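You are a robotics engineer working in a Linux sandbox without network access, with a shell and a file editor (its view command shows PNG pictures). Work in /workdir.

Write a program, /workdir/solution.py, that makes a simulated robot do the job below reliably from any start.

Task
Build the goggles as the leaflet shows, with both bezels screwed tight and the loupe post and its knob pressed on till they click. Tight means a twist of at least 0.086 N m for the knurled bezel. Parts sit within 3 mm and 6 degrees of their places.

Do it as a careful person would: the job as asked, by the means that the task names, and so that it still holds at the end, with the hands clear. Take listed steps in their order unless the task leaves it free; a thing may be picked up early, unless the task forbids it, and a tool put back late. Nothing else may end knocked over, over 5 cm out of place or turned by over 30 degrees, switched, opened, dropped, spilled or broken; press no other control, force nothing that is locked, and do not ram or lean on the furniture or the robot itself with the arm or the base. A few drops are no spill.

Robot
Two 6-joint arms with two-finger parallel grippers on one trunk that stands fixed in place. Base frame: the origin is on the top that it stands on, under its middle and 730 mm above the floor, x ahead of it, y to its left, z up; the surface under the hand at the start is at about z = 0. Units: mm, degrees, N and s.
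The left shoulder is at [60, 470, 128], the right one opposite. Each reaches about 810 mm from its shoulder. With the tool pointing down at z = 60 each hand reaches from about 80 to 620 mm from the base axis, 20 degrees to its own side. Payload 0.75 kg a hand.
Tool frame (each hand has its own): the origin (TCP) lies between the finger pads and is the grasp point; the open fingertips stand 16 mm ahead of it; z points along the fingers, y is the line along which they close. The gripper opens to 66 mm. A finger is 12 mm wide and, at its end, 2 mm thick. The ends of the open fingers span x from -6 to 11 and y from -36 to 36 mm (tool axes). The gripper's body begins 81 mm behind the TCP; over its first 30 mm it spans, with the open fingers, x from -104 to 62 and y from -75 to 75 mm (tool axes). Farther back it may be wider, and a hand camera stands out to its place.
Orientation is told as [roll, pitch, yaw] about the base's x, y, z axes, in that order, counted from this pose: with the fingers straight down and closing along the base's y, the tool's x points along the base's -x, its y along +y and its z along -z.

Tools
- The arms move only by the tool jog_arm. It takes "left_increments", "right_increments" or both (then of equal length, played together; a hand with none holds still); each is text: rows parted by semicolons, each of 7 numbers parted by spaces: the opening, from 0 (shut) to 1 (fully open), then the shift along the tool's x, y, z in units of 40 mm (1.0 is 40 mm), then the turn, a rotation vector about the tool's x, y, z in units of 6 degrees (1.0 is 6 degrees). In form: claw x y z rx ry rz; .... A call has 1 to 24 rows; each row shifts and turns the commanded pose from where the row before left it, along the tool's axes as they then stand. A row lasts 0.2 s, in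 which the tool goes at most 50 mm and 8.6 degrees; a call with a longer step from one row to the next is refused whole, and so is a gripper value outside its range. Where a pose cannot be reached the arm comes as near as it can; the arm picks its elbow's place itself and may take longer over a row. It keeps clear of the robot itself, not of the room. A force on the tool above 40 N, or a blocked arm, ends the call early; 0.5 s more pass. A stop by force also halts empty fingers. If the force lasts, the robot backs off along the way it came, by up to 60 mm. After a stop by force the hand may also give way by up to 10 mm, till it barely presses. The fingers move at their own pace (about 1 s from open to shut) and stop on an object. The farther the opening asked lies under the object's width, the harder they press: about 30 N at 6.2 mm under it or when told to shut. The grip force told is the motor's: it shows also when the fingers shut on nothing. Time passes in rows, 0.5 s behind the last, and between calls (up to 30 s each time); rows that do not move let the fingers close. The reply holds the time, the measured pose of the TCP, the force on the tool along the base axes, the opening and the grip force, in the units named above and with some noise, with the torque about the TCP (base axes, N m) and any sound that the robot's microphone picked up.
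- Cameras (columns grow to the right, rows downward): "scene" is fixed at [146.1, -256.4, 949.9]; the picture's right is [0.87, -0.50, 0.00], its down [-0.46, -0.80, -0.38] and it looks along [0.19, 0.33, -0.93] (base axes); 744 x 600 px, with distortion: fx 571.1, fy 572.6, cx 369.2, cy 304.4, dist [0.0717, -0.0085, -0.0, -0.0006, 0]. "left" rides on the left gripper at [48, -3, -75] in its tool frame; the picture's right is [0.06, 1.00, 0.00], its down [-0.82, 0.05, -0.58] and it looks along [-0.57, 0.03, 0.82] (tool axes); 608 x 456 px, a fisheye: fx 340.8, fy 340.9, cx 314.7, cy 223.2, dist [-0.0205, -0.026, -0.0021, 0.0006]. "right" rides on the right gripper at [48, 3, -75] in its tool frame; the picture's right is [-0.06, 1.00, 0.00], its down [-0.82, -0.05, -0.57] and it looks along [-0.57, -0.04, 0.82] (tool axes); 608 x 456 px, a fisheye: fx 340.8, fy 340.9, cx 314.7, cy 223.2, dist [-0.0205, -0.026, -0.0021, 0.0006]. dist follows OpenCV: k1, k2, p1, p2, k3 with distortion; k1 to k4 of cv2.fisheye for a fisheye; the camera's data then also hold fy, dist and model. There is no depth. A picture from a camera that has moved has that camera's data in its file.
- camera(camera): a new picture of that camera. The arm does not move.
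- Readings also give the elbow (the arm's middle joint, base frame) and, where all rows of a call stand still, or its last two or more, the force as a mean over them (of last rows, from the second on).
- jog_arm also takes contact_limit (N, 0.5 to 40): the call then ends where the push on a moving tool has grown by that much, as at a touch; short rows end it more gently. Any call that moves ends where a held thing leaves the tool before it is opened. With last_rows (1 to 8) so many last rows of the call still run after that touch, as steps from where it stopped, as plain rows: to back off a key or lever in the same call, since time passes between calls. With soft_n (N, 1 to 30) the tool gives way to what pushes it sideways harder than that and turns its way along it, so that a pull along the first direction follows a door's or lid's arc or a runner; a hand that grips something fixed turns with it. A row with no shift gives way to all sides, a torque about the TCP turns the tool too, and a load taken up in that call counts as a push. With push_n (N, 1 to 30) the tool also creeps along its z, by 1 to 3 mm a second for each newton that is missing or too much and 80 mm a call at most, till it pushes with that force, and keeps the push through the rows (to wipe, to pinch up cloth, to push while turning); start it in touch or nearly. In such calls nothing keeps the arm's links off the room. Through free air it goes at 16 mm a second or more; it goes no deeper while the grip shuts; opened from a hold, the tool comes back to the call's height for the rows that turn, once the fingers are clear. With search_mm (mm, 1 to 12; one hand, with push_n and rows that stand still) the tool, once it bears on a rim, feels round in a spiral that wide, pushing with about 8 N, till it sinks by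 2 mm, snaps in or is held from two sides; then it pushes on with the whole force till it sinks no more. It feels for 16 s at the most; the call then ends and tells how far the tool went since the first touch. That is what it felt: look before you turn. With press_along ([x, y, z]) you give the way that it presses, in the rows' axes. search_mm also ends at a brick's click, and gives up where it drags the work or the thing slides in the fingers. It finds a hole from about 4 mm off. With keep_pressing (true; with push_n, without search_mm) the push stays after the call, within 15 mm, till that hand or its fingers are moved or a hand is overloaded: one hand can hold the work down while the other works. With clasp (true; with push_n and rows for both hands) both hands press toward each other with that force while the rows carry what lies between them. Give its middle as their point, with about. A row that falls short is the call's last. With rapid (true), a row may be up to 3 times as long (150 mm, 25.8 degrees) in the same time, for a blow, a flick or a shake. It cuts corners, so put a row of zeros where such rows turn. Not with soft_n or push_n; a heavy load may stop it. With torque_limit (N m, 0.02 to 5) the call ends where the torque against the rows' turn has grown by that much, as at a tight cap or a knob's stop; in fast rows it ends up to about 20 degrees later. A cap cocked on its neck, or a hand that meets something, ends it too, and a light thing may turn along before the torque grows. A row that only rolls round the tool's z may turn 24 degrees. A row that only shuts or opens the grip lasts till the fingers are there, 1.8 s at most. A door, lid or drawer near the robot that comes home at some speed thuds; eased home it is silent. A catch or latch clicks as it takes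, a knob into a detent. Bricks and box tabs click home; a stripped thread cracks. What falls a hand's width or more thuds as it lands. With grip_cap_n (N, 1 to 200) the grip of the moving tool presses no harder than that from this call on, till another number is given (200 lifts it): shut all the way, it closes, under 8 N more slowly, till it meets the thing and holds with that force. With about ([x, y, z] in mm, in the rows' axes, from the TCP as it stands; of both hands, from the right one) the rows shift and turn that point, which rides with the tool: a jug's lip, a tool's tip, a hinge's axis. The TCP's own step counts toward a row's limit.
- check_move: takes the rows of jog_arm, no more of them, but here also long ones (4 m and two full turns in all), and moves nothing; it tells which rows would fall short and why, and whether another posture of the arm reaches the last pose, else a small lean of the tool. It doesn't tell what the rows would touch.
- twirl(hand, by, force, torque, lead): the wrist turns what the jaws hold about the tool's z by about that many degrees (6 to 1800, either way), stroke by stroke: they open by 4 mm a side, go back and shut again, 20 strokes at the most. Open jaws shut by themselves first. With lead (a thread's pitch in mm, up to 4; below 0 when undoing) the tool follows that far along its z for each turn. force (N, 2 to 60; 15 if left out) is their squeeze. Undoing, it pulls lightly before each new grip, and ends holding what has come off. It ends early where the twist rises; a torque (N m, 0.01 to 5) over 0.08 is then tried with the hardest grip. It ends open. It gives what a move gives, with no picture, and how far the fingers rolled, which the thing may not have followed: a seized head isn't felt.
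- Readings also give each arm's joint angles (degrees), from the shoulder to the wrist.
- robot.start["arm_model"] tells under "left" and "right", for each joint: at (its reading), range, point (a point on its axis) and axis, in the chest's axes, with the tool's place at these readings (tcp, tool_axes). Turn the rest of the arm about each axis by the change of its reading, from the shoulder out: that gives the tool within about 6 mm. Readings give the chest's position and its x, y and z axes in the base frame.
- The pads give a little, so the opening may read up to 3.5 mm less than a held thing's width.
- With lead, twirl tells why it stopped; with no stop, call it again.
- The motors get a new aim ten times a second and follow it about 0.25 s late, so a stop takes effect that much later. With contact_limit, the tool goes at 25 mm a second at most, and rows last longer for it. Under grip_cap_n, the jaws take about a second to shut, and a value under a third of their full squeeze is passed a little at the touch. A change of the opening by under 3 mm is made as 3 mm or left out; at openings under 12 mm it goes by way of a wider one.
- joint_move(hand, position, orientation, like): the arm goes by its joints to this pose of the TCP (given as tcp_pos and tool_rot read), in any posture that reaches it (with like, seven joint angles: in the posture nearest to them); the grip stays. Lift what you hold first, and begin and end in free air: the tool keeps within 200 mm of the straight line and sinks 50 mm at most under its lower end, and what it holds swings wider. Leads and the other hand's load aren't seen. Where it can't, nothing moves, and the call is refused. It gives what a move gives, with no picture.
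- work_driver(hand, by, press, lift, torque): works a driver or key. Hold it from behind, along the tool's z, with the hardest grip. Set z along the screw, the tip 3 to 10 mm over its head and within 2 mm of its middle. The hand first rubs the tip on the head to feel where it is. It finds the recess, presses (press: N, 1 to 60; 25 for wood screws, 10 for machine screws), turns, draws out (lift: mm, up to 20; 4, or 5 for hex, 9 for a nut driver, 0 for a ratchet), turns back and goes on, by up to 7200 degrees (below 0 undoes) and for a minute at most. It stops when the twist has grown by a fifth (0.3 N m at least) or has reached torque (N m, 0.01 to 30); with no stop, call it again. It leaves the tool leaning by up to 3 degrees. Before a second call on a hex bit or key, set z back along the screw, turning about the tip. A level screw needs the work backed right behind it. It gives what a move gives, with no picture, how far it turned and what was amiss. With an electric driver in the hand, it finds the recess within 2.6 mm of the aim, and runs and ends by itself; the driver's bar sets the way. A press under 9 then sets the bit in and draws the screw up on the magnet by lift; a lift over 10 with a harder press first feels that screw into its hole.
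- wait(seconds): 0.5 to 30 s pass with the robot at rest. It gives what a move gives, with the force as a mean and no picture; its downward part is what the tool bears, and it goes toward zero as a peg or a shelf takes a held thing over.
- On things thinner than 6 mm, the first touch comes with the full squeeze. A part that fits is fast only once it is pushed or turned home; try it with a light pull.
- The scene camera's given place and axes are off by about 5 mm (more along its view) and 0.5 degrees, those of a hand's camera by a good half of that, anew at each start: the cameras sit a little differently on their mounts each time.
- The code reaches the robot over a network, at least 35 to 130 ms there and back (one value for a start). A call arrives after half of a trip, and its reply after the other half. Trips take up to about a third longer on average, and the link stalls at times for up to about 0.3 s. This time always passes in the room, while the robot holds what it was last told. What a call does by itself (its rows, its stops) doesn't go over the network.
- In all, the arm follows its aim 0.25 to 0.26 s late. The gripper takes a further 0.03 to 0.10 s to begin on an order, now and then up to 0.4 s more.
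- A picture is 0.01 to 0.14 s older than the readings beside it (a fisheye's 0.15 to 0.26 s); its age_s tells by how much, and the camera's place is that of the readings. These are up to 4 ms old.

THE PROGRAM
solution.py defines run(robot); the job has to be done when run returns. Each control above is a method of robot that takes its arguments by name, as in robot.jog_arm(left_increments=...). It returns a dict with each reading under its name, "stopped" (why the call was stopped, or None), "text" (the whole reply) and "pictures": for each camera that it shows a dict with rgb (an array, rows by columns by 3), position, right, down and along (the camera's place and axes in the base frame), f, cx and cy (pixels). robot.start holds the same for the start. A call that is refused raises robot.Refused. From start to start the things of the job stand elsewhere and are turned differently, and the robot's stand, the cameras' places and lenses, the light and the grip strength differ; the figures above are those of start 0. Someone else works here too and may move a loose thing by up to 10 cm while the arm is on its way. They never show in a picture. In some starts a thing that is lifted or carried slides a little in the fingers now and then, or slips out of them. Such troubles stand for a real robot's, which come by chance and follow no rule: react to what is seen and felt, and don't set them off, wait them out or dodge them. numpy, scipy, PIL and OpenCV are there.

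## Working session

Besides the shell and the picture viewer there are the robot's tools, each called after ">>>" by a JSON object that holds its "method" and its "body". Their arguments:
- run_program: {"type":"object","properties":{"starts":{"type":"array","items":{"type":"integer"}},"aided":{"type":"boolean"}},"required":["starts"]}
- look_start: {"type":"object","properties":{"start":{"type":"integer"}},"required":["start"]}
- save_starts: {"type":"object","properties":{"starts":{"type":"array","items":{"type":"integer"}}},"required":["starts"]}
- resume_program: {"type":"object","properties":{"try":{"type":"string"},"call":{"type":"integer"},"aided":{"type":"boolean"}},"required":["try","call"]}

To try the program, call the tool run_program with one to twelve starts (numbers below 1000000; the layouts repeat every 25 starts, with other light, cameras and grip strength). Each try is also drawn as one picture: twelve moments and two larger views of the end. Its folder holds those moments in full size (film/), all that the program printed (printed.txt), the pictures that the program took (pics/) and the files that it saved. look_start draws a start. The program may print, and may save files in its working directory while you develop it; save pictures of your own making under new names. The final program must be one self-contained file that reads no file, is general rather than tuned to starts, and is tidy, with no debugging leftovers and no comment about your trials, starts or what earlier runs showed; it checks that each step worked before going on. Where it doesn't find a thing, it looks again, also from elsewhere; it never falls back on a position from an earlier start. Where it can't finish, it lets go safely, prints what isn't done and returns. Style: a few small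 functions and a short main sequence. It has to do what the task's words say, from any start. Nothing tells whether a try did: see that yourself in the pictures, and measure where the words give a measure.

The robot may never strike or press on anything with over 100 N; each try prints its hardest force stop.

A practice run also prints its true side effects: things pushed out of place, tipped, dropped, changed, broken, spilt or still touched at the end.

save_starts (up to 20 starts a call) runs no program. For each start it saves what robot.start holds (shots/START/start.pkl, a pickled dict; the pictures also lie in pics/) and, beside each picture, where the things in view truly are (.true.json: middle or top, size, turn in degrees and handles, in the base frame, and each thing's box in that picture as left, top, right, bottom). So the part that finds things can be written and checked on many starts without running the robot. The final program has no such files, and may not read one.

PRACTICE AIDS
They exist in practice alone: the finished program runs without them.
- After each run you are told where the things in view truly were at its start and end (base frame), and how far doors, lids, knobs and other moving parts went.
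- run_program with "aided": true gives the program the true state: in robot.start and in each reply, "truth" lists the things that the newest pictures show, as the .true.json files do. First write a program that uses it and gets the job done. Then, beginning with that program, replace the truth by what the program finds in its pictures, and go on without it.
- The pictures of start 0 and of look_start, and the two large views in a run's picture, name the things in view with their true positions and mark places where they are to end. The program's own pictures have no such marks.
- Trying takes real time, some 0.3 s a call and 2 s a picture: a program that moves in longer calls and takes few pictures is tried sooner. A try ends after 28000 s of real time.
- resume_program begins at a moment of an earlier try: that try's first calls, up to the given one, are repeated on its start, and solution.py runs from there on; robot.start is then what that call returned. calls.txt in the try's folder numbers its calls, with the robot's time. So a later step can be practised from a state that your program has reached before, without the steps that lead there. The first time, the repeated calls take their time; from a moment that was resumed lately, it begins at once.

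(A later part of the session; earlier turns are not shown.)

View /workdir/pics/m.png

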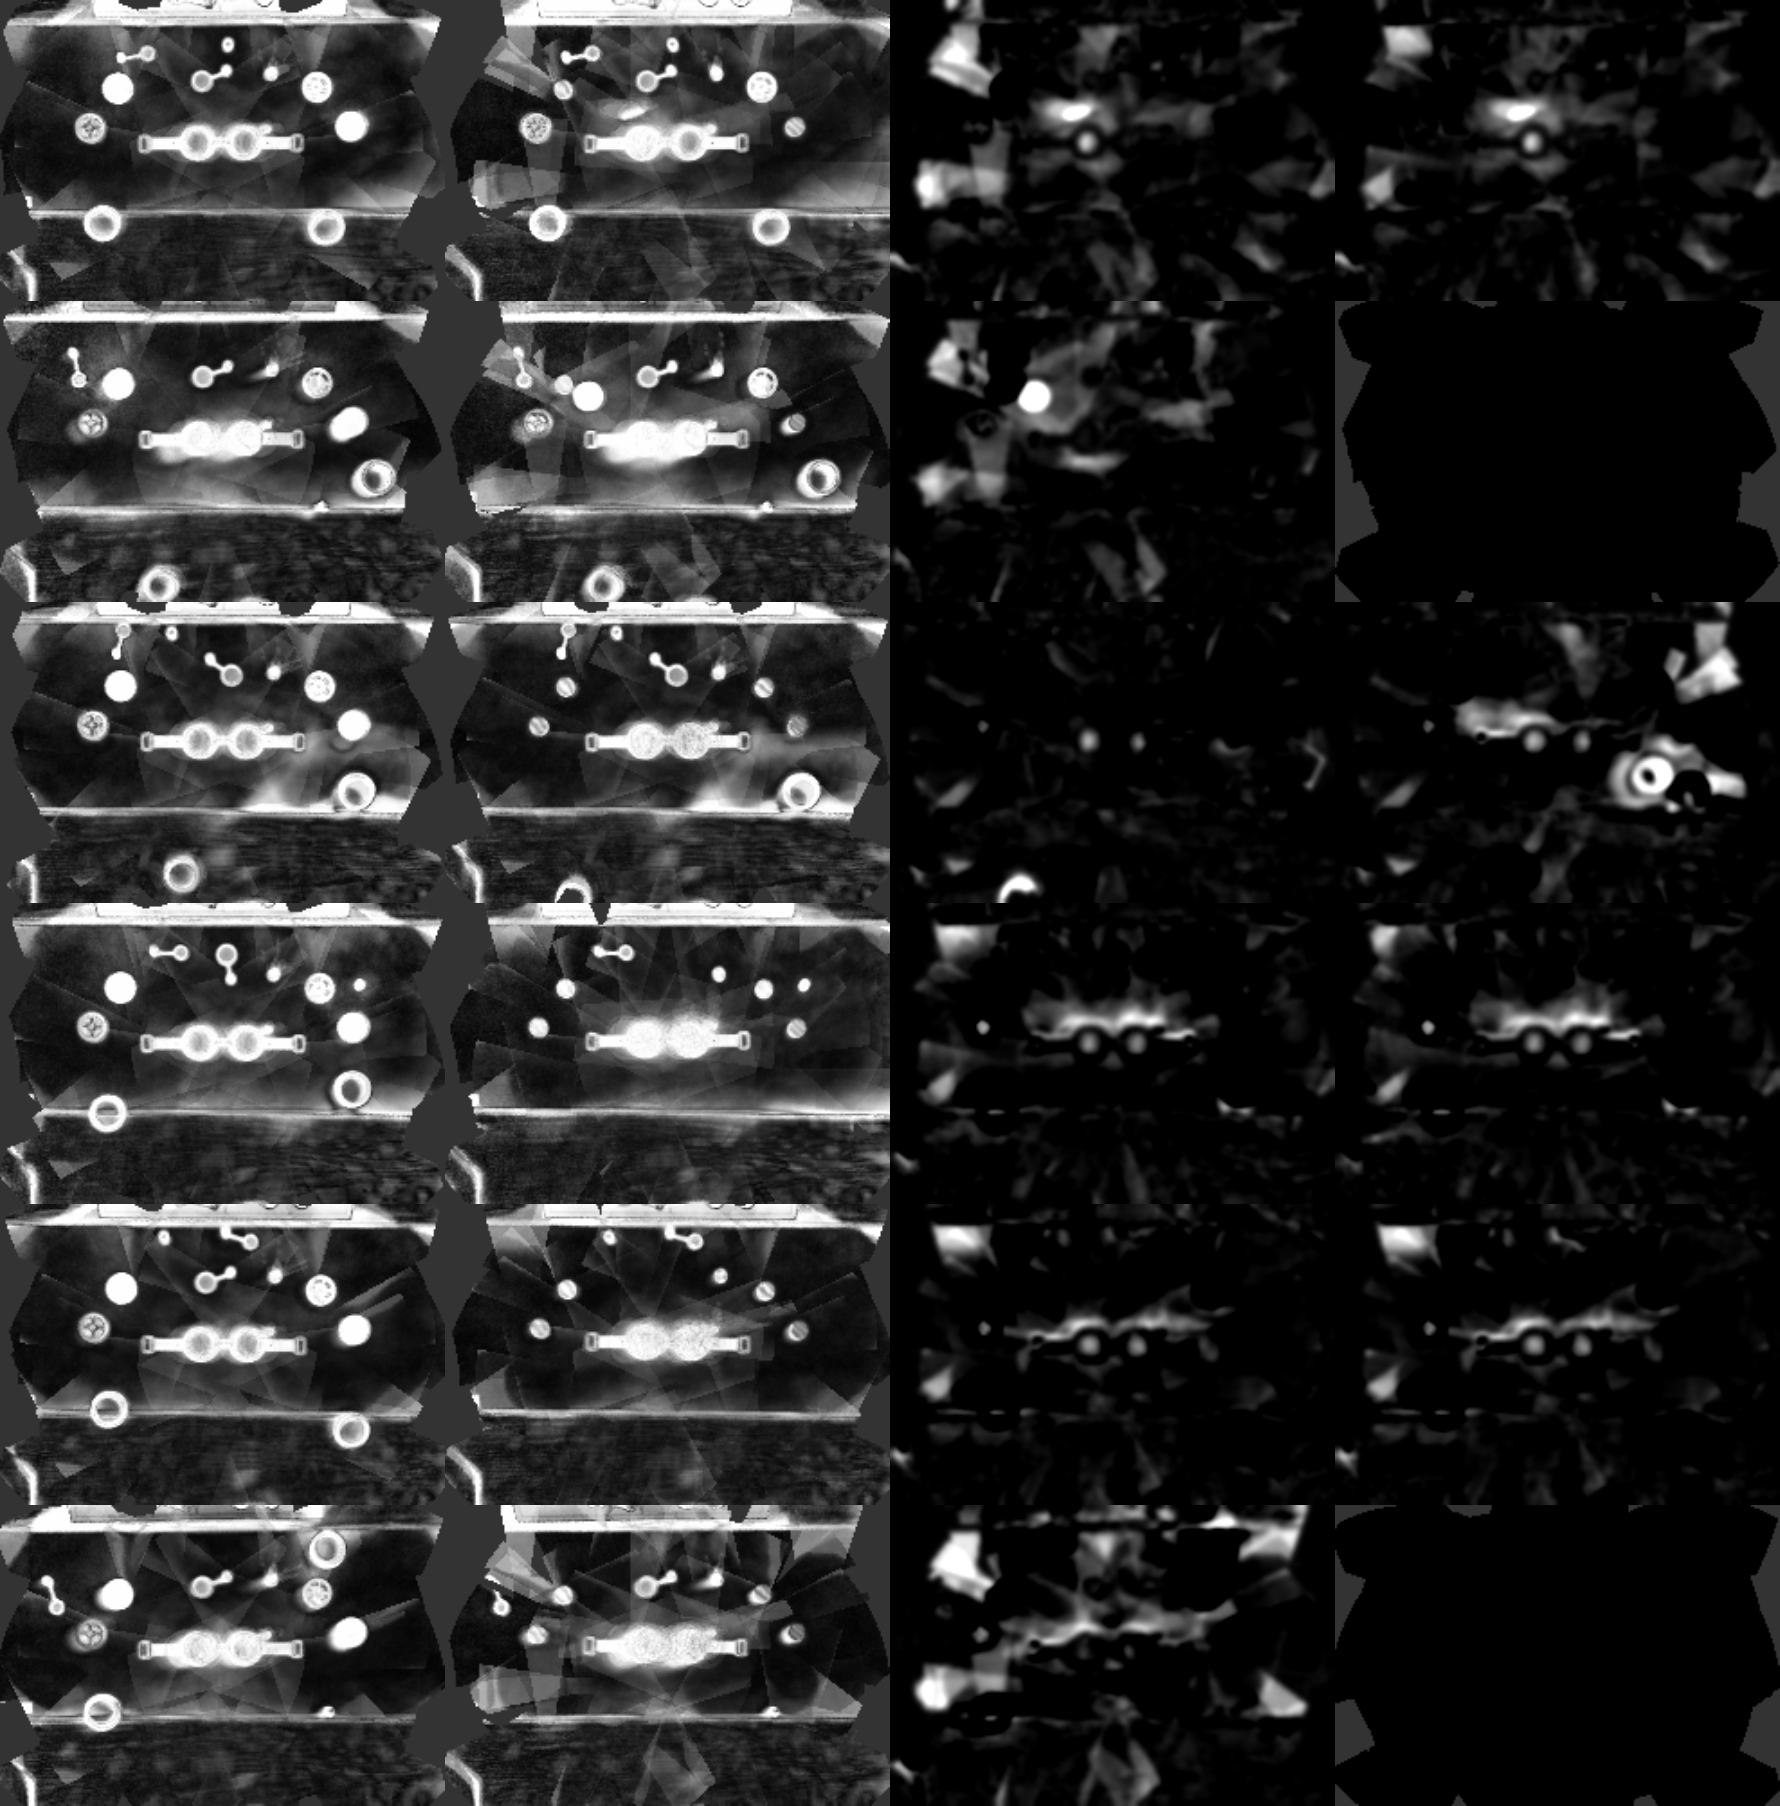

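```bash
cd /workdir; ls; wc -l src/*.py; cat build.sh
```

```text
__pycache__
acts.py
boot.py
build.sh
cand.pkl
cand.py
collect.py
cs.py
dev.py
devrun.py
errfit.py
exp1.py
fing.py
fing2.py
fitkit.py
fitkit2.py
fitkit3.py
geo.py
good1.py
good2.py
harness.py
ih.py
ih2.py
insp.py
kin.py
last.sh
leaf.py
lg.sh
lib.py
mont.py
mv.py
p.out
pics
plan_old.py
plot.py
poses0.pkl
poses1.pkl
poses2.pkl
prof.py
refit.py
refit2.py
runs
sal.py
shots
show_true.py
solution.py
src
st.py
start0
state
t.py
t2.py
t3.py
t4.py
t5.py
t6.py
vis0.py
vis1.py
   58 src/10_geometry.py
  119 src/20_shapes.py
  192 src/30_vision.py
  121 src/40_world.py
  183 src/50_arm.py
   55 src/60_parts.py
  196 src/65_bench.py
   63 src/70_plan.py
  134 src/75_handle.py
  144 src/80_finish.py
   58 src/90_main.py
 1323 total
#!/bin/bash
cd /workdir; python - <<'P'
import glob
open('lib.py','w').write('\n\n\n'.join(open(f).read().strip('\n') for f in sorted(glob.glob('src/*.py')))+'\n')
P
```

```bash
cd /workdir; cat src/10_geometry.py src/20_shapes.py src/30_vision.py
```

```text
"""Builds the leaflet's goggles with two arms, guided by the cameras on their hands.

Lengths are in mm, angles in degrees, forces in N. A pose is a 4 x 4 matrix; a small
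change of pose is six numbers: a shift and a rotation vector.
"""
from dataclasses import dataclass
from itertools import product

import cv2
import numpy as np
from numpy.linalg import inv, norm
from scipy.spatial.transform import Rotation


class Trouble(Exception):
    """A step did not work out."""


# ---------------------------------------------------------------- poses

def pose(position=(0, 0, 0), rotation=np.eye(3)):
    matrix = np.eye(4)
    matrix[:3, :3], matrix[:3, 3] = rotation, position
    return matrix


def shift(x=0, y=0, z=0, rx=0, ry=0, rz=0):
    return pose((x, y, z), cv2.Rodrigues(np.radians([rx, ry, rz], dtype=float))[0])


def up(frame, height):
    return shift(z=height) @ frame


def gap(start, end):
    """The shift and turn, in the axes of start, that lead to end."""
    step = inv(start) @ end
    return np.r_[step[:3, 3], np.degrees(cv2.Rodrigues(step[:3, :3])[0].ravel())]


def place(frame, points):
    return np.asarray(points) @ frame[:3, :3].T + frame[:3, 3]


def unit(vectors):
    return vectors / (norm(vectors, axis=-1, keepdims=True) + 1e-12)


def heading(frame):
    return np.degrees(np.arctan2(frame[1, 0], frame[0, 0]))


def lean(frame):
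    return np.degrees(np.arccos(np.clip(frame[2, 2], -1, 1)))


def wrap(angle, period=360):
    return (angle + period / 2) % period - period / 2
# ---------------------------------------------------------------- the parts' shapes

class Shape:
    """Turned bodies (x, y, profile of radii and heights) and straight edges (end, end).

    A profile runs up the outside, over the top and down the inside. The first body
    stands on the origin; a search looks for it alone and then turns the rest about it.
    The shape repeats after a turn by period; 0 stands for a round one.
    """

    def __init__(self, bodies=(), lines=(), period=0):
        self.bodies, self.lines, self.period = list(bodies), list(lines), period
        points, tangents, cones = [], [], []
        for x, y, profile in self.bodies:
            profile = np.array(profile, float)
            cones += [(x, y, *a, *b) for a, b in zip(profile, profile[1:])]
            runs = unit(np.diff(profile, axis=0))
            sharp = np.r_[True, (runs[1:] * runs[:-1]).sum(1) < 0.8, True]
            for radius, z in profile[sharp & (profile[:, 0] > 0.1)]:
                angle = np.linspace(0, 2 * np.pi, int(16 + 2.5 * radius), endpoint=False)
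                cos, sin = np.cos(angle), np.sin(angle)
                points.append(np.c_[x + radius * cos, y + radius * sin, z + 0 * cos])
                tangents.append(np.c_[-sin, cos, 0 * cos])
        for a, b in np.array(self.lines, float):
            count = int(norm(b - a) / 2) + 1
            points.append(np.linspace(a, b, 2 * count + 1)[1::2])
            tangents.append(np.tile(unit(b - a), (count, 1)))
        self.points, self.tangents = np.vstack(points), np.vstack(tangents)
        self.cones = np.array(cones).reshape(-1, 6)
        self.top = max([z for *_, z in cones], default=0)
        self.width = np.ptp(self.points[:, :2], axis=0).max()
        self.walls = np.array([
            (x, y, r0 + u * (r1 - r0), z0 + u * (z1 - z0), (r0 - r1) / (z1 - z0))
            for x, y, r0, z0, r1, z1 in cones if z1 > z0
            for u in np.linspace(0, 1, 2 * int(1 + np.hypot(z1 - z0, r1 - r0) / 1.6) + 1)[1::2]
        ]).reshape(-1, 5)

    def at(self, frame):
        """This shape, shifted and turned about the vertical."""
        x0, y0, z0 = frame[:3, 3]
        return Shape([(*place(frame, np.array([x, y, 0]))[:2], np.add(profile, (0, z0)))
                      for x, y, profile in self.bodies],
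                     [place(frame, np.array(line)) for line in self.lines], self.period)

    def __add__(self, other):
        return Shape(self.bodies + other.bodies, self.lines + other.lines, self.period)

    def core(self):
        return Shape(self.bodies[:1])

    def contours(self, eye):
        """Points and tangents where the sight from eye grazes a curved wall."""
        x, y, radius, z, slope = np.tile(self.walls, (2, 1)).T
        cos = (radius - slope * (eye[2] - z)) / (np.hypot(eye[0] - x, eye[1] - y) + 1e-9)
        side = np.repeat([1, -1], len(self.walls))
        angle = np.arctan2(eye[1] - y, eye[0] - x) + side * np.arccos(np.clip(cos, -1, 1))
        normals = np.c_[np.cos(angle), np.sin(angle), slope]
        points = np.c_[x + radius * np.cos(angle), y + radius * np.sin(angle), z]
        return points[abs(cos) < 1], unit(np.cross(normals, eye - points))[abs(cos) < 1]

    def hides(self, points, eye):
        """Which points lie behind one of the bodies."""
        x, y, r0, z0, r1, z1 = self.cones.T[:, :, None]
        sight = unit(eye - points)
        climb = np.where(abs(sight[:, 2]) < 1e-4, 1e-4, sight[:, 2])
        t0, dt = (z0 - points[:, 2]) / climb, (z1 - z0) / climb
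        px, py = points[:, 0] - x + t0 * sight[:, 0], points[:, 1] - y + t0 * sight[:, 1]
        dx, dy, dr = dt * sight[:, 0], dt * sight[:, 1], r1 - r0
        a, b = dx * dx + dy * dy - dr * dr + 1e-9, px * dx + py * dy - r0 * dr
        square = b * b - a * (px * px + py * py - r0 * r0)
        u = (np.sqrt(abs(square)) * np.array([1, -1])[:, None, None] - b) / a
        return ((square > 0) & (u >= 0) & (u <= 1) & (t0 + u * dt > 0.3)).any((0, 1))

    def edges(self, eye):
        """Points and tangents of all edges that show from eye."""
        points, tangents = self.contours(eye)
        points, tangents = np.vstack([self.points, points]), np.vstack([self.tangents, tangents])
        free = ~self.hides(points, eye)
        return points[free], tangents[free]


def bar(start, end, width, z):
    """The two upper edges of a flat bar."""
    side = unit(np.array([start[1] - end[1], end[0] - start[0], 0])) * width / 2
    return [(np.r_[start, z] + s, np.r_[end, z] + s) for s in (side, -side)]


def spokes(count, first, inner, outer, width, z):
    angles = np.radians(first + np.arange(count) * 360 / count)
    return [line for way in np.c_[np.cos(angles), np.sin(angles)]
            for line in bar(inner * way, outer * way, width, z)]


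def fret(boss, count, first):
    rim = [(22.9, 0.5), (23.7, 3), (19.3, 3), (20, 0.5)]
    return Shape([(0, 0, rim), (0, 0, boss)], spokes(count, first, 11, 19, 1.7, 3), 360 / count)


def loupe(radius):
    ring = [(radius + 0.1, 0), (radius - 0.15, 4.2), (radius - 2, 4.3), (radius - 1.6, 3.55)]
    hub = [(6.9, 0), (6.8, 12), (3.15, 12), (3.2, 0)]
    return Shape([(0, 0, ring), (LOUPE_ARM, 0, hub)], bar((radius + 1, 0), (LOUPE_ARM - 7, 0), 3.8, 2.5), 360)


def dome(radius, z, height):
    return [(radius * np.cos(angle), z + height * np.sin(angle)) for angle in np.linspace(0, np.pi / 2, 25)]


CUP_SPAN, LUG, LOUPE_ARM = 78, (22, -38.1), 44
CUP = [(29.1, 1), (28, 26.3), (25.75, 26.7), (24.9, 36.2), (24.4, 30.3), (20.8, 30.3), (20.7, 3)]
FRAME = Shape([(0, 0, CUP), (0, CUP_SPAN, CUP), (*LUG, [(6.9, 14), (6.75, 26.1), (3.55, 26), (3.5, 14)])],
              bar((0, -32), (0, -78), 20.7, 2) + bar((0, 110), (0, 156), 20.7, 2), 360)
LENS = Shape([(0, 0, [(23.3, 0.5), (23.8, 4), (0, 4)])])
COG_FRET = fret([(4.3, 3), (4.3, 0.5)], 5, -90)
CROSS_FRET = fret([(7.15, 0.5), (7.15, 3), (5.65, 3), (5.65, 0.5)], 4, 0)
BEZEL = Shape([(0, 0, [(29.8, 1.4), (29.6, 10), (27.6, 12), (21.15, 12), (22, 10)])])
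POST = Shape([(0, 0, [(6.9, 12), (6.9, 27.2), (3, 27.2), (3, 60.8), (1.8, 62), (0, 62)])])
KNOB = Shape([(0, 0, [(7.4, 0)] + dome(8, 10, 6.8))])
LARGE_LOUPE, SMALL_LOUPE = loupe(17), loupe(12)
# ---------------------------------------------------------------- fitting shapes to pictures

SIGHT = 400


def finger_lines(width):
    """Each finger's far edge, tip and outer edge, in the tool's frame."""
    corners = np.array([(-17.8, 4.37, -29.8), (-1.67, 0, 16.1), (8.93, 0, 16.1), (8.23, 1.72, 16.1), (14.24, 14.78, -13.9)])
    return [(corners[[i, i + 1]] + (0, width / 2, 0)) * (1, side, 1) for side in (1, -1) for i in (0, 1, 3)]


class View:
    """A hand camera's picture with the arm's readings at that moment."""

    def __init__(self, picture, arm, joints, width):
        self.arm, self.joints, self.width = arm, joints, width
        self.focal = np.array([picture["f"], picture["fy"]])
        self.middle = np.array([picture["cx"], picture["cy"]])
        self.distortion = np.r_[np.array(picture["dist"])[::-1], 1]
        self.rgb = cv2.GaussianBlur(picture["rgb"].astype(np.float32), (0, 0), 0.8)
        light = 2 * cv2.GaussianBlur(self.rgb.mean(2), (0, 0), 8)[..., None] + 50
        self.slopes = [cv2.Sobel(self.rgb, cv2.CV_32F, *order, ksize=1) / light for order in ((1, 0), (0, 1))]
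        self.strengths = None

    def camera(self):
        return self.arm.camera(self.joints)

    def pixels(self, points):
        """Where points, given in the camera's frame, lie in the picture."""
        off_axis = np.hypot(points[..., 0], points[..., 1]) + 1e-9
        angle = np.minimum(np.arctan2(off_axis, points[..., 2]), 1.3)
        bent = angle * np.polyval(self.distortion, angle * angle) / off_axis
        return points[..., :2] * bent[..., None] * self.focal + self.middle

    def frames(self, points):
        pixels = self.pixels(points)
        inside = ((pixels > 5) & (pixels < np.array(self.rgb.shape[1::-1]) - 6)).all(-1)
        return inside & (norm(pixels - self.middle, axis=-1) < 0.98 * self.focal[0])

    def shows(self, points):
        """Which points lie in the picture and clear of the fingers."""
        free = self.frames(points)
        lines = place(inv(self.arm.mount), np.array(finger_lines(self.width)))
        for finger in (lines[:3], lines[3:]):
            sides = unit(np.cross(finger[:, 0], finger[:, 1]))
            sides *= np.sign(sides @ finger.mean((0, 1)))[:, None]
            free &= (unit(points) @ sides.T).min(-1) < -0.006
        return free

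    def normals(self, points, tangents):
        along = unit(self.pixels(points + 0.1 * tangents) - self.pixels(points))
        return np.c_[-along[:, 1], along[:, 0]]

    def nearest_edges(self, pixels, normals, reach):
        """How far along each normal the likeliest edge lies, and how clear it is."""
        half = max(3, int(2.5 * reach)) + 1
        steps = np.arange(-half, half + 0.1, 0.5)
        path = (pixels[:, None] + steps[:, None] * normals[:, None]).astype(np.float32)
        gx, gy = (cv2.remap(slope, path, None, cv2.INTER_CUBIC) for slope in self.slopes)
        nx, ny = normals.T[:, :, None, None]
        across, along = norm(gx * nx + gy * ny, axis=-1), norm(gy * nx - gx * ny, axis=-1)
        before, here, after = across[:, :-2], across[:, 1:-1], across[:, 2:]
        peak = (here > before) & (here >= after) & (here > 1.5 * along[:, 1:-1])
        offsets = steps[1:-1] + 0.25 * peak * (before - after) / np.minimum(before - 2 * here + after, -1e-9)
        weights = peak * clarity(here) * np.exp(-0.5 * (offsets / reach) ** 2)
        best = np.arange(len(pixels)), weights.argmax(1)
        return offsets[best], weights[best]

    def edge_strength(self, pixels, normals):
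        """How clear an edge with each normal lies within a pixel of these places."""
        if self.strengths is None:
            angles = np.arange(8) * np.pi / 8
            across = [norm(self.slopes[0] * np.cos(a) + self.slopes[1] * np.sin(a), axis=-1) for a in angles]
            self.strengths = np.array([
                cv2.dilate(np.uint8(255 * clarity(across[k]) * (across[k] > 2 * across[k - 4]) * ridge(across[k], a)),
                           np.ones((3, 3))) for k, a in enumerate(angles)])
        kind = np.rint(np.arctan2(normals[:, 1], normals[:, 0]) * 8 / np.pi).astype(int) % 8
        column, row = np.moveaxis(np.clip(pixels + 0.5, 0, np.array(self.rgb.shape[1::-1]) - 1).astype(int), -1, 0)
        return self.strengths[kind, row, column] / 255

    def colours(self, points):
        """The logarithms of red and of blue over green at those points that show."""
        column, row = np.rint(self.pixels(points[self.shows(points)])).astype(int).T
        logs = np.log(self.rgb[row, column] + 10)
        return logs[:, [0, 2]] - logs[:, [1]]


def clarity(slope):
    return slope ** 2 / (slope ** 2 + 0.04 ** 2)


def ridge(image, angle):
    """Where image is no lower than its two neighbours in that direction."""
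    step = np.rint([np.sin(angle), np.cos(angle)]).astype(int)
    return (image >= np.roll(image, step, (0, 1))) & (image >= np.roll(image, -step, (0, 1)))


def outline(view, shape, seen, cover):
    """The shape's edge points that show, in its own and the camera's frame, and their normals."""
    eye = inv(seen)[:3, 3]
    points, tangents = shape.edges(eye)
    spots = place(seen, points)
    keep = view.shows(spots) if shape.bodies else view.frames(spots)
    if cover:
        keep &= ~cover.hides(points, eye)
    return points[keep], spots[keep], view.normals(spots[keep], tangents[keep] @ seen[:3, :3].T)


def match(view, shape, seen, reach, cover=None):
    """Compares the shape at the pose seen (camera's frame) with the picture's edges.

    Gives the information on the pose, the pull on it, and the weight of each edge point.
    """
    points, spots, normals = outline(view, shape, seen, cover)
    if len(points) < 10:
        return np.zeros((6, 6)), np.zeros(6), np.zeros(0)
    pixels = view.pixels(spots)
    offsets, weights = view.nearest_edges(pixels, normals, reach)
    slope = np.stack([((view.pixels(spots + 0.01 * axis) - pixels) * normals).sum(1) * 100
                      for axis in seen[:3, :3].T], 1)
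    slope = np.c_[slope, np.radians(np.cross(points, slope))]
    weighted = slope.T * weights * 300 / (len(points) + 50)
    return weighted @ slope, weighted @ offsets, weights


def fit(sights, shape, guess, spread, cover=None, reaches=(3, 2, 1.5, 1, 1)):
    """The pose near guess that suits all sights (view, camera pose), and a score from 0 to 1."""
    found, prior = guess, np.diag(1 / np.square(spread, dtype=float))
    for reach in reaches:
        matches = [match(view, shape, inv(camera) @ found, reach, cover) for view, camera in sights]
        information, pull = (sum(m[k] for m in matches) for k in (0, 1))
        found = found @ shift(*np.linalg.solve(information + prior, pull + prior @ gap(found, guess)))
    weights = np.concatenate([m[2] for m in matches])
    return found, weights.sum() / (len(weights) + 10)


def rate(view, shape, seen, moves, cover=None):
    """Rough scores of the shape at the pose seen, shifted by each move along its own axes."""
    _, spots, normals = outline(view, shape, seen, cover)
    scores, best = np.zeros(len(moves)), np.arange(len(moves))
    for count in (25, 120):
        every = len(spots) // count + 1
        pixels = view.pixels(np.float32(spots[::every] + (moves[best] @ seen[:3, :3].T)[:, None]))
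        scores[best] = view.edge_strength(pixels, normals[::every]).sum(1) / (len(spots[::every]) + 10)
        best = np.argsort(-scores)[:100]
    return scores


def grid(half, step):
    """Points spaced by step that reach half, one number for each axis, to both sides."""
    return np.stack(np.meshgrid(*(np.arange(-(h // step), h // step + 1) * step for h in half)), -1).reshape(-1, 3)


def track(sights, shape, guesses, half, spread, cover=None, starts=1):
    """The shape's pose within about half (x, y, z) of one of the guesses, and its score."""
    moves = grid(half, norm(guesses[0][:3, 3] - sights[0][1][:3, 3]) / 190)
    peaks = []
    for guess in guesses:
        scores = np.mean([rate(view, shape, inv(camera) @ guess, moves, cover) for view, camera in sights], 0)
        scores -= 0.02 * norm(moves, axis=1) / (max(half) + 1)
        for _ in range(starts):
            best = scores.argmax()
            peaks.append((scores[best], guess @ pose(moves[best])))
            scores[norm(moves - moves[best], axis=1) < 1.5] = 0
    peaks.sort(key=lambda peak: -peak[0])
    return max((fit(sights, shape, start, spread, cover) for _, start in peaks[:starts]), key=lambda result: result[1])


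def turns(shape, guess):
    """All the ways that the shape may be turned at that place."""
    return [guess @ shift(rz=angle) for angle in np.arange(0, shape.period or 1, 4)]


def scan(view, shape, centre, half, count):
    """The likeliest places of the upright shape within half (x, y) of centre."""
    to_camera, peaks = inv(view.camera()), []
    for tile in centre + grid((half[0] + 20, half[1] + 20, 0), 44):
        seen = to_camera @ pose(tile)
        if norm(seen[:3, 3]) < SIGHT and view.frames(seen[:3, 3]):
            moves = grid((23, 23, 0), norm(seen[:3, 3]) / 190)
            scores = rate(view, shape, seen, moves)
            peaks.append((scores.max(), tile + moves[scores.argmax()]))
    return [pose(spot) for spot in distinct([peak for peak in peaks if peak[0] > 0.25], count)]


def distinct(rated, count):
    """The best of these (score, place) that lie apart."""
    spots = []
    for _, spot in sorted(rated, key=lambda item: -item[0]):
        if len(spots) < count and all(norm(spot - other) > 10 for other in spots):
            spots.append(spot)
    return spots
```

```bash
cd /workdir; cat src/40_world.py src/50_arm.py src/60_parts.py
```

```text
# ---------------------------------------------------------------- the arms' true geometry

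JOINTS = [0, 1, 3, 4, 5, 6]
DOWN = np.diag([-1.0, 1, -1])
ERROR_SPREAD = np.r_[5, 5, 2, 0.3, 0.4, 0.3, 1, 0.7, 0.7, 2.5, 2.5, 2.5, [0.6] * 3, [0.3] * 3]


def twists(axes, points):
    """How a degree about each axis moves the base's origin, and turns it."""
    return np.c_[np.radians(np.cross(points, axes)), axes]


def free_twists(frame):
    return np.vstack([np.c_[frame[:3, :3].T, np.zeros((3, 3))], twists(frame[:3, :3].T, frame[:3, 3])])


def effect(moves, frame):
    """What these twists do to a pose, in its own axes: one column for each."""
    shifts = moves[:, :3] + np.radians(np.cross(moves[:, 3:], frame[:3, 3]))
    return np.vstack([frame[:3, :3].T @ shifts.T, frame[:3, :3].T @ moves[:, 3:].T])


class Linkage:
    """An arm's geometry, with the errors of its foot, its joints and its flange."""

    def __init__(self, start, hand):
        model = start["arm_model"][hand]
        chest = pose(start["chest position"], np.transpose(start["chest axes"]))
        self.hand, self.side = hand, 1 if hand == "left" else -1
        self.axes = unit(np.array(model["axis"])[JOINTS] @ chest[:3, :3].T)
        self.points = place(chest, np.array(model["point"])[JOINTS])
        self.home, self.limits = np.array(model["at"])[JOINTS], np.array(model["range"])[JOINTS]
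        self.home_tool = chest @ pose(model["tcp"], Rotation.from_matrix(np.transpose(model["tool_axes"])).as_matrix())
        self.errors = np.zeros(18)
        along = unit(np.array([-0.572, 0.033 * self.side, 0.82]))
        down = unit(np.cross(along, (0.06 * self.side, 1, 0)))
        self.mount = pose((47.5, -3 * self.side, -75.3), np.c_[np.cross(down, along), down, along])

    def chain(self, joints, errors):
        """The tool's pose, and the twists of the foot, the joints and the flange."""
        foot = link = shift(*errors[:6])
        axes, points = [], []
        for axis, point, angle in zip(self.axes, self.points, joints - self.home + errors[6:12]):
            axes.append(link[:3, :3] @ axis)
            points.append(place(link, point))
            link = link @ pose(point) @ shift(0, 0, 0, *axis * angle) @ pose(-point)
        tool = link @ self.home_tool @ shift(*errors[12:])
        return tool, np.vstack([free_twists(foot), twists(np.array(axes), np.array(points)), free_twists(tool)])

    def tool(self, joints):
        return self.chain(joints, self.errors)[0]

    def camera(self, joints):
        return self.tool(joints) @ self.mount

    def told(self, joints):
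        """The tool's pose as the robot's readings and orders have it."""
        return self.chain(joints, np.zeros(18))[0]

    def solve(self, goal, joints, errors=None):
        """Joint angles near these that bring the tool to goal, or None."""
        for _ in range(30):
            tool, moves = self.chain(joints, self.errors if errors is None else errors)
            miss = gap(tool, goal)
            if norm(miss) < 0.005:
                return joints
            step = np.linalg.lstsq(effect(moves[6:12], tool), miss, rcond=1e-4)[0]
            joints = joints + step / max(1, abs(step).max() / 25)
        return None

    def read(self, reply):
        """The joint angles of a reply, refined by its finer reading of the tool's pose."""
        turn = Rotation.from_euler("xyz", reply[self.hand + "_tool_rot"], degrees=True).as_matrix()
        coarse = np.array(reply[self.hand + "_joint angles"])[JOINTS]
        fine = self.solve(pose(reply[self.hand + "_tcp_pos"], turn @ DOWN), coarse, np.zeros(18))
        return coarse if fine is None else fine

    def find_mount(self, views):
        """Finds the camera's true place on the hand from the fingers' edges."""
        fingers, nominal = Shape(lines=finger_lines(views[0].width)), self.mount
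        found, score = track([(view, nominal) for view in views], fingers, [np.eye(4)], (9, 9, 9), [5, 5, 5, 1, 1, 1], starts=6)
        self.mount = inv(found) @ nominal
        return score


class Landmark:
    """A thing's pose for as long as nobody touches it, with what is known of it beforehand."""

    def __init__(self, guess, spread):
        self.pose = self.guess = guess
        self.spread, self.sightings = np.array(spread, float), []

    def add(self, view, shape, seen, cover=None):
        """Notes where the view alone, free of all that was known, has the thing (camera's frame)."""
        information, pull, _ = match(view, shape, seen, 1, cover)
        seen = seen @ shift(*np.linalg.solve(information + 0.01 * np.eye(6), pull))
        blur = np.diag([0.25, 0.25, 0.25, 0.15, 0.15, 0.15]) ** 2
        self.sightings.append((view.arm, view.joints, seen, inv(inv(information + 1e-6 * np.eye(6)) + blur)))


def calibrate(arms, landmarks, rounds=3):
    """Adjusts the arms' errors and the landmarks' poses till all sightings agree."""
    size = 18 * len(arms) + 6 * len(landmarks)
    for _ in range(rounds):
        spread = np.r_[np.tile(ERROR_SPREAD, len(arms)), np.ravel([mark.spread for mark in landmarks])]
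        normal = np.diag(spread ** -2)
        pull = normal @ np.concatenate([-arm.errors for arm in arms] + [gap(m.pose, m.guess) for m in landmarks])
        for number, mark in enumerate(landmarks):
            for arm, joints, seen, information in mark.sightings:
                tool, moves = arm.chain(joints, arm.errors)
                miss = gap(mark.pose, tool @ arm.mount @ seen)
                slope = np.c_[-effect(moves, mark.pose), np.eye(6)]
                index = np.r_[18 * arms.index(arm) + np.arange(18), size - 6 * (len(landmarks) - number) + np.arange(6)]
                weighted = slope.T @ information / np.sqrt(1 + miss @ information @ miss / 10)
                normal[np.ix_(index, index)] += weighted @ slope
                pull[index] += weighted @ miss
        step = np.linalg.solve(normal, pull)
        for arm, change in zip(arms, step[:18 * len(arms)].reshape(-1, 18)):
            arm.errors = arm.errors + change
        for mark, change in zip(landmarks, step[18 * len(arms):].reshape(-1, 6)):
            mark.pose = mark.pose @ shift(*change)
# ---------------------------------------------------------------- moving an arm

REACH, WIDEST, SAFE_HEIGHT = 600, 66, 140
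SAG = np.array([0, 1.1, 0.45, 0, 0, 0])
FRICTION = np.array([0.15, 0.95, 0.2, 0.1, 0.1, 0.1])


def hand_pose(position, yaw=0, tilt=0):
    """The tool's pose: fingers down, then leaning away from the camera by tilt."""
    return shift(*position, rz=yaw) @ pose(rotation=DOWN) @ shift(ry=-tilt)


class Arm(Linkage):
    """Moves one arm by its true geometry, allowing for the sag and friction of its joints."""

    def __init__(self, robot, hand):
        super().__init__(robot.start, hand)
        self.robot, self.opening, self.heard = robot, WIDEST, ""
        self.take(robot.start)
        self.order = self.joints - SAG

    def take(self, reply):
        self.joints, self.stopped = self.read(reply), reply.get("stopped")
        self.width, self.load = reply[self.hand + "_gripper_width"], reply[self.hand + "_contact_force"][2]
        self.twist = reply[self.hand + "_moment"][2]
        self.heard += str(reply.get("heard") or "")
        if self.stopped:
            self.order = self.joints

    def call(self, name, **arguments):
        try:
            self.take(getattr(self.robot, name)(**arguments))
        except self.robot.Refused as refusal:
            raise Trouble(f"the {self.hand} arm refused a move: {refusal}")
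        if self.stopped and "torque_limit" not in arguments:
            raise Trouble(self.stopped)

    def now(self):
        return self.tool(self.joints)

    def jog(self, steps, **options):
        rows = [" ".join(f"{value:.5f}" for value in (self.opening / WIDEST, *step / [40, 40, 40, 6, 6, 6])) for step in steps]
        self.call("jog_arm", **{self.hand + "_increments": "; ".join(rows)}, **options)

    def send(self, orders, **options):
        """Plays joint orders as rows of steps of the tool."""
        path = [self.order]
        for order in orders:
            step = gap(self.told(path[-1]), self.told(order))
            path.extend(np.linspace(path[-1], order, int(max(norm(step[:3]) / 45, norm(step[3:]) / 8)) + 2)[1:])
        while len(path) > 1:
            part, path = path[:25], path[24:]
            self.order = part[-1]
            self.jog([gap(self.told(a), self.told(b)) for a, b in zip(part, part[1:])], **options)

    def command(self, order):
        """Sets the joints' order outright."""
        goal = self.told(order)
        angles = Rotation.from_matrix(goal[:3, :3] @ DOWN).as_euler("xyz", degrees=True)
        self.order = order
        self.call("joint_move", hand=self.hand, position=goal[:3, 3].tolist(), orientation=angles.tolist(),
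                  like=np.insert(order, 2, 0).tolist())

    def unload(self):
        """Stays in place, but presses on nothing."""
        self.command(self.joints - SAG)

    def bearing(self, point):
        return np.degrees(np.arctan2(point[1] - self.points[1, 1], point[0] - self.points[1, 0]))

    def posture(self, goal):
        """The joint angles for a pose of the tool, elbow up, or None if it is out of reach."""
        wrist = place(goal, np.array([0, 0, -200]))
        if norm(wrist - self.points[1]) > REACH:
            return None
        bearing = self.bearing(wrist)
        joints = self.solve(goal, np.array([-bearing, 20, 65, 0, 90, heading(goal) + 180 - bearing]) * [self.side, 1, 1, 1, 1, self.side])
        if joints is None or (abs(wrap(joints) - self.limits.mean(1)) > np.ptp(self.limits, axis=1) / 2 - 4).any():
            return None
        return wrap(joints)

    def near(self, goal):
        """The goal, drawn toward the shoulder till it is within reach."""
        inward = unit((self.points[1] - goal[:3, 3]) * (1, 1, 0))
        for distance in range(0, 200, 10):
            if self.posture(pose(distance * inward) @ goal) is not None:
                return pose(distance * inward) @ goal
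        raise Trouble(f"the {self.hand} arm cannot get near there")

    def jump(self, goal):
        """Goes by the joints, through free air, as near to goal as it gets."""
        joints = self.posture(self.near(goal))
        self.command(joints - SAG + FRICTION * np.sign(joints - self.joints))

    def glide(self, goal, pace=30):
        """Moves the tool along a straight line, by pace a row."""
        start, end, origin = self.joints, self.posture(goal), self.now()[:3, 3]
        if end is None:
            raise Trouble(f"the {self.hand} arm cannot reach there")
        sliding = np.minimum(abs(end - start) / 0.4, 1)
        lead = (1 - sliding) * (self.order - start) + sliding * (FRICTION * np.sign(end - start) - SAG)
        count, orders = int(max(norm(goal[:3, 3] - origin) / pace, abs(end - start)[3:].max() / 6)) + 1, []
        for share in np.arange(1, count + 1) / count:
            between = start + share * (end - start)
            exact = self.solve(pose(origin + share * (goal[:3, 3] - origin), self.tool(between)[:3, :3]), between)
            orders.append(lead + (between if exact is None else exact))
        self.send(orders)

    def rise(self, height, pace=8):
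        """Goes straight up to that height of the TCP, as far as it reaches."""
        for climb in np.arange(height - self.now()[2, 3], 3, -10):
            if self.posture(up(self.now(), climb)) is not None:
                return self.glide(up(self.now(), climb), pace)

    def reach(self, goal):
        """Goes up, across and down to goal."""
        self.rise(SAFE_HEIGHT, 20)
        self.jump(up(goal, max(0, SAFE_HEIGHT - goal[2, 3])))
        self.glide(goal)

    def nudge(self, point, step):
        """Shifts a point of the tool by base, elbow and wrist alone, as the shoulder sticks."""
        tool, moves = self.chain(self.joints, self.errors)
        turn = np.zeros(6)
        turn[::2] = np.linalg.solve(effect(moves[6:12:2], pose(place(tool, point)))[:3], step)
        self.send([self.order + turn])

    def settle(self, goal, point, across, below, above):
        """Steps till a point of the tool lies where goal has it."""
        for slack in np.linspace(1, 2.5, 60):
            miss = place(goal, point) - place(self.now(), point)
            if self.load > 7 and -2 < miss[2] < 0:
                miss[2] = 0
            if norm(miss[:2]) < across * slack and -above * slack < miss[2] < below * slack:
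                return
            if self.load > 14:
                raise Trouble(f"the {self.hand} hand meets something")
            self.nudge(point, np.r_[0.7 * miss[:2], np.clip(0.5 * miss[2], -2, 3)])
        raise Trouble(f"the {self.hand} arm does not come to its place")

    def lower(self, goal, point):
        """Steps straight down through goal; tells whether the point of the tool got 2 mm beyond it."""
        for _ in range(20):
            miss = place(goal, point) - place(self.now(), point)
            if miss[2] > 2 or self.load > 6:
                break
            centred = norm(miss[:2]) < 0.5 + 0.1 * abs(miss[2])
            self.nudge(point, np.r_[0.7 * miss[:2], -2 * centred])
        return miss[2] > 2

    def grip(self, opening, force=200):
        self.opening = min(opening, WIDEST)
        self.send([self.order], grip_cap_n=force)

    def holds(self):
        return self.opening == 0 and self.width > 2

    def let_go(self):
        """Opens a little and backs off upward."""
        self.unload()
        self.grip(self.width + 10)
        self.rise(self.now()[2, 3] + 30)

    def push(self, force, rows=8, **options):
        """Presses straight down."""
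        self.send([self.order] * rows, push_n=force, press_along=(-self.now()[2, :3]).tolist(), **options)

    def roll(self, angle, pace=22, **options):
        """Sets the grip and then turns the wrist, clockwise as seen from the hand, by pace a row."""
        count = int(abs(angle) / pace) + 1
        self.order = self.order - np.eye(6)[5] * self.side * angle
        self.jog(np.outer([0] + [angle / count] * count, np.eye(6)[5]), **options)

    def look(self):
        self.send([self.order])
        picture = self.robot.camera(camera=self.hand)["pictures"][self.hand]
        return View(picture, self, self.joints, self.width)

    def park(self):
        home = hand_pose((230, 400 * self.side, 250), -30 * self.side)
        if norm(self.now()[:3, 3] - home[:3, 3]) > 50:
            self.rise(SAFE_HEIGHT, 20)
            self.jump(home)
# ---------------------------------------------------------------- the parts and where they go

TABLE_TOP, BOARD_TOP, PEDESTAL_TOP = LEVELS = 0, 9, 19
RIM, LUG_TOP, PIN_TOP = 36, 26, 76


@dataclass(eq=False)
class Part:
    """A part, its seat on the frame, and how it is held. Heights count from the foot."""

    name: str
    shape: Shape
    tints: tuple = ()               # its colours against the board's, without and with glare
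    seat: np.ndarray = None         # its pose on the frame
    entry: float = 0                # the height at which it meets the frame
    grip: tuple = (0, 0, 0)         # the point to which the finger tips go
    width: float = 0                # its width between the fingers
    level: float = BOARD_TOP        # the height at which it is laid out
    mark: Landmark = None           # where it lies, while it is loose
    sits: np.ndarray = None         # its pose on the frame, once it is there
    fast: bool = False              # whether it has been screwed tight or has clicked

    @property
    def thin(self):
        return self.shape.top < 6

    @property
    def loupe(self):
        return self.shape.period == 360

    def miss(self):
        """How far the part sits beside and above its seat, how it leans, and how it is turned."""
        offset = place(self.sits, self.grip) - place(self.seat, self.grip)
        turn = wrap(heading(self.sits) - heading(self.seat), self.shape.period) if self.shape.period else 0
        return norm(offset[:2]), offset[2], lean(self.sits), turn


def leaflet():
    """The parts in the leaflet's order."""
    def on_post(z, turn):
        return shift(*LUG, z, rz=turn) @ shift(x=-LOUPE_ARM)

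    green, orange = ((-1, -0.5), (-0.6, -0.1), (-0.2, 0.2)), ((0.45, -1.15), (0.2, -0.8), (-0.05, -0.45))
    brass, copper, steel = ((0.06, -0.35),), ((0.28, -0.25),), ((-0.04, 0.1),)
    return [
        Part("green lens", LENS, green, shift(0, CUP_SPAN, 30.3), RIM, (0, 0, 0.7), 47.6, PEDESTAL_TOP),
        Part("orange lens", LENS, orange, shift(0, 0, 30.3), RIM, (0, 0, 0.7), 47.6, PEDESTAL_TOP),
        Part("cog fret", COG_FRET, copper, shift(0, CUP_SPAN, 34.3), RIM, (0, 0, 0.2), 47.4, PEDESTAL_TOP),
        Part("cross fret", CROSS_FRET, steel, shift(0, 0, 34.3), RIM, (0, 0, 0.2), 47.4, PEDESTAL_TOP),
        Part("left bezel", BEZEL, brass, shift(0, CUP_SPAN, 27.7), RIM + 1.3, (0, 0, 3), 59.2),
        Part("right bezel", BEZEL, brass, shift(0, 0, 27.7), RIM + 1.3, (0, 0, 3), 59.2),
        Part("loupe post", POST, steel, shift(*LUG, 14), LUG_TOP, (0, 0, 31.5), 5.8),
        Part("large loupe", LARGE_LOUPE, brass, on_post(41, -60), PIN_TOP, (LOUPE_ARM, 0, 4.5), 13.7),
        Part("small loupe", SMALL_LOUPE, brass, on_post(53, -135), PIN_TOP, (LOUPE_ARM, 0, 4.5), 13.7),
        Part("knob", KNOB, copper, shift(*LUG, 66), PIN_TOP, (0, 0, 2.5), 16)]
```

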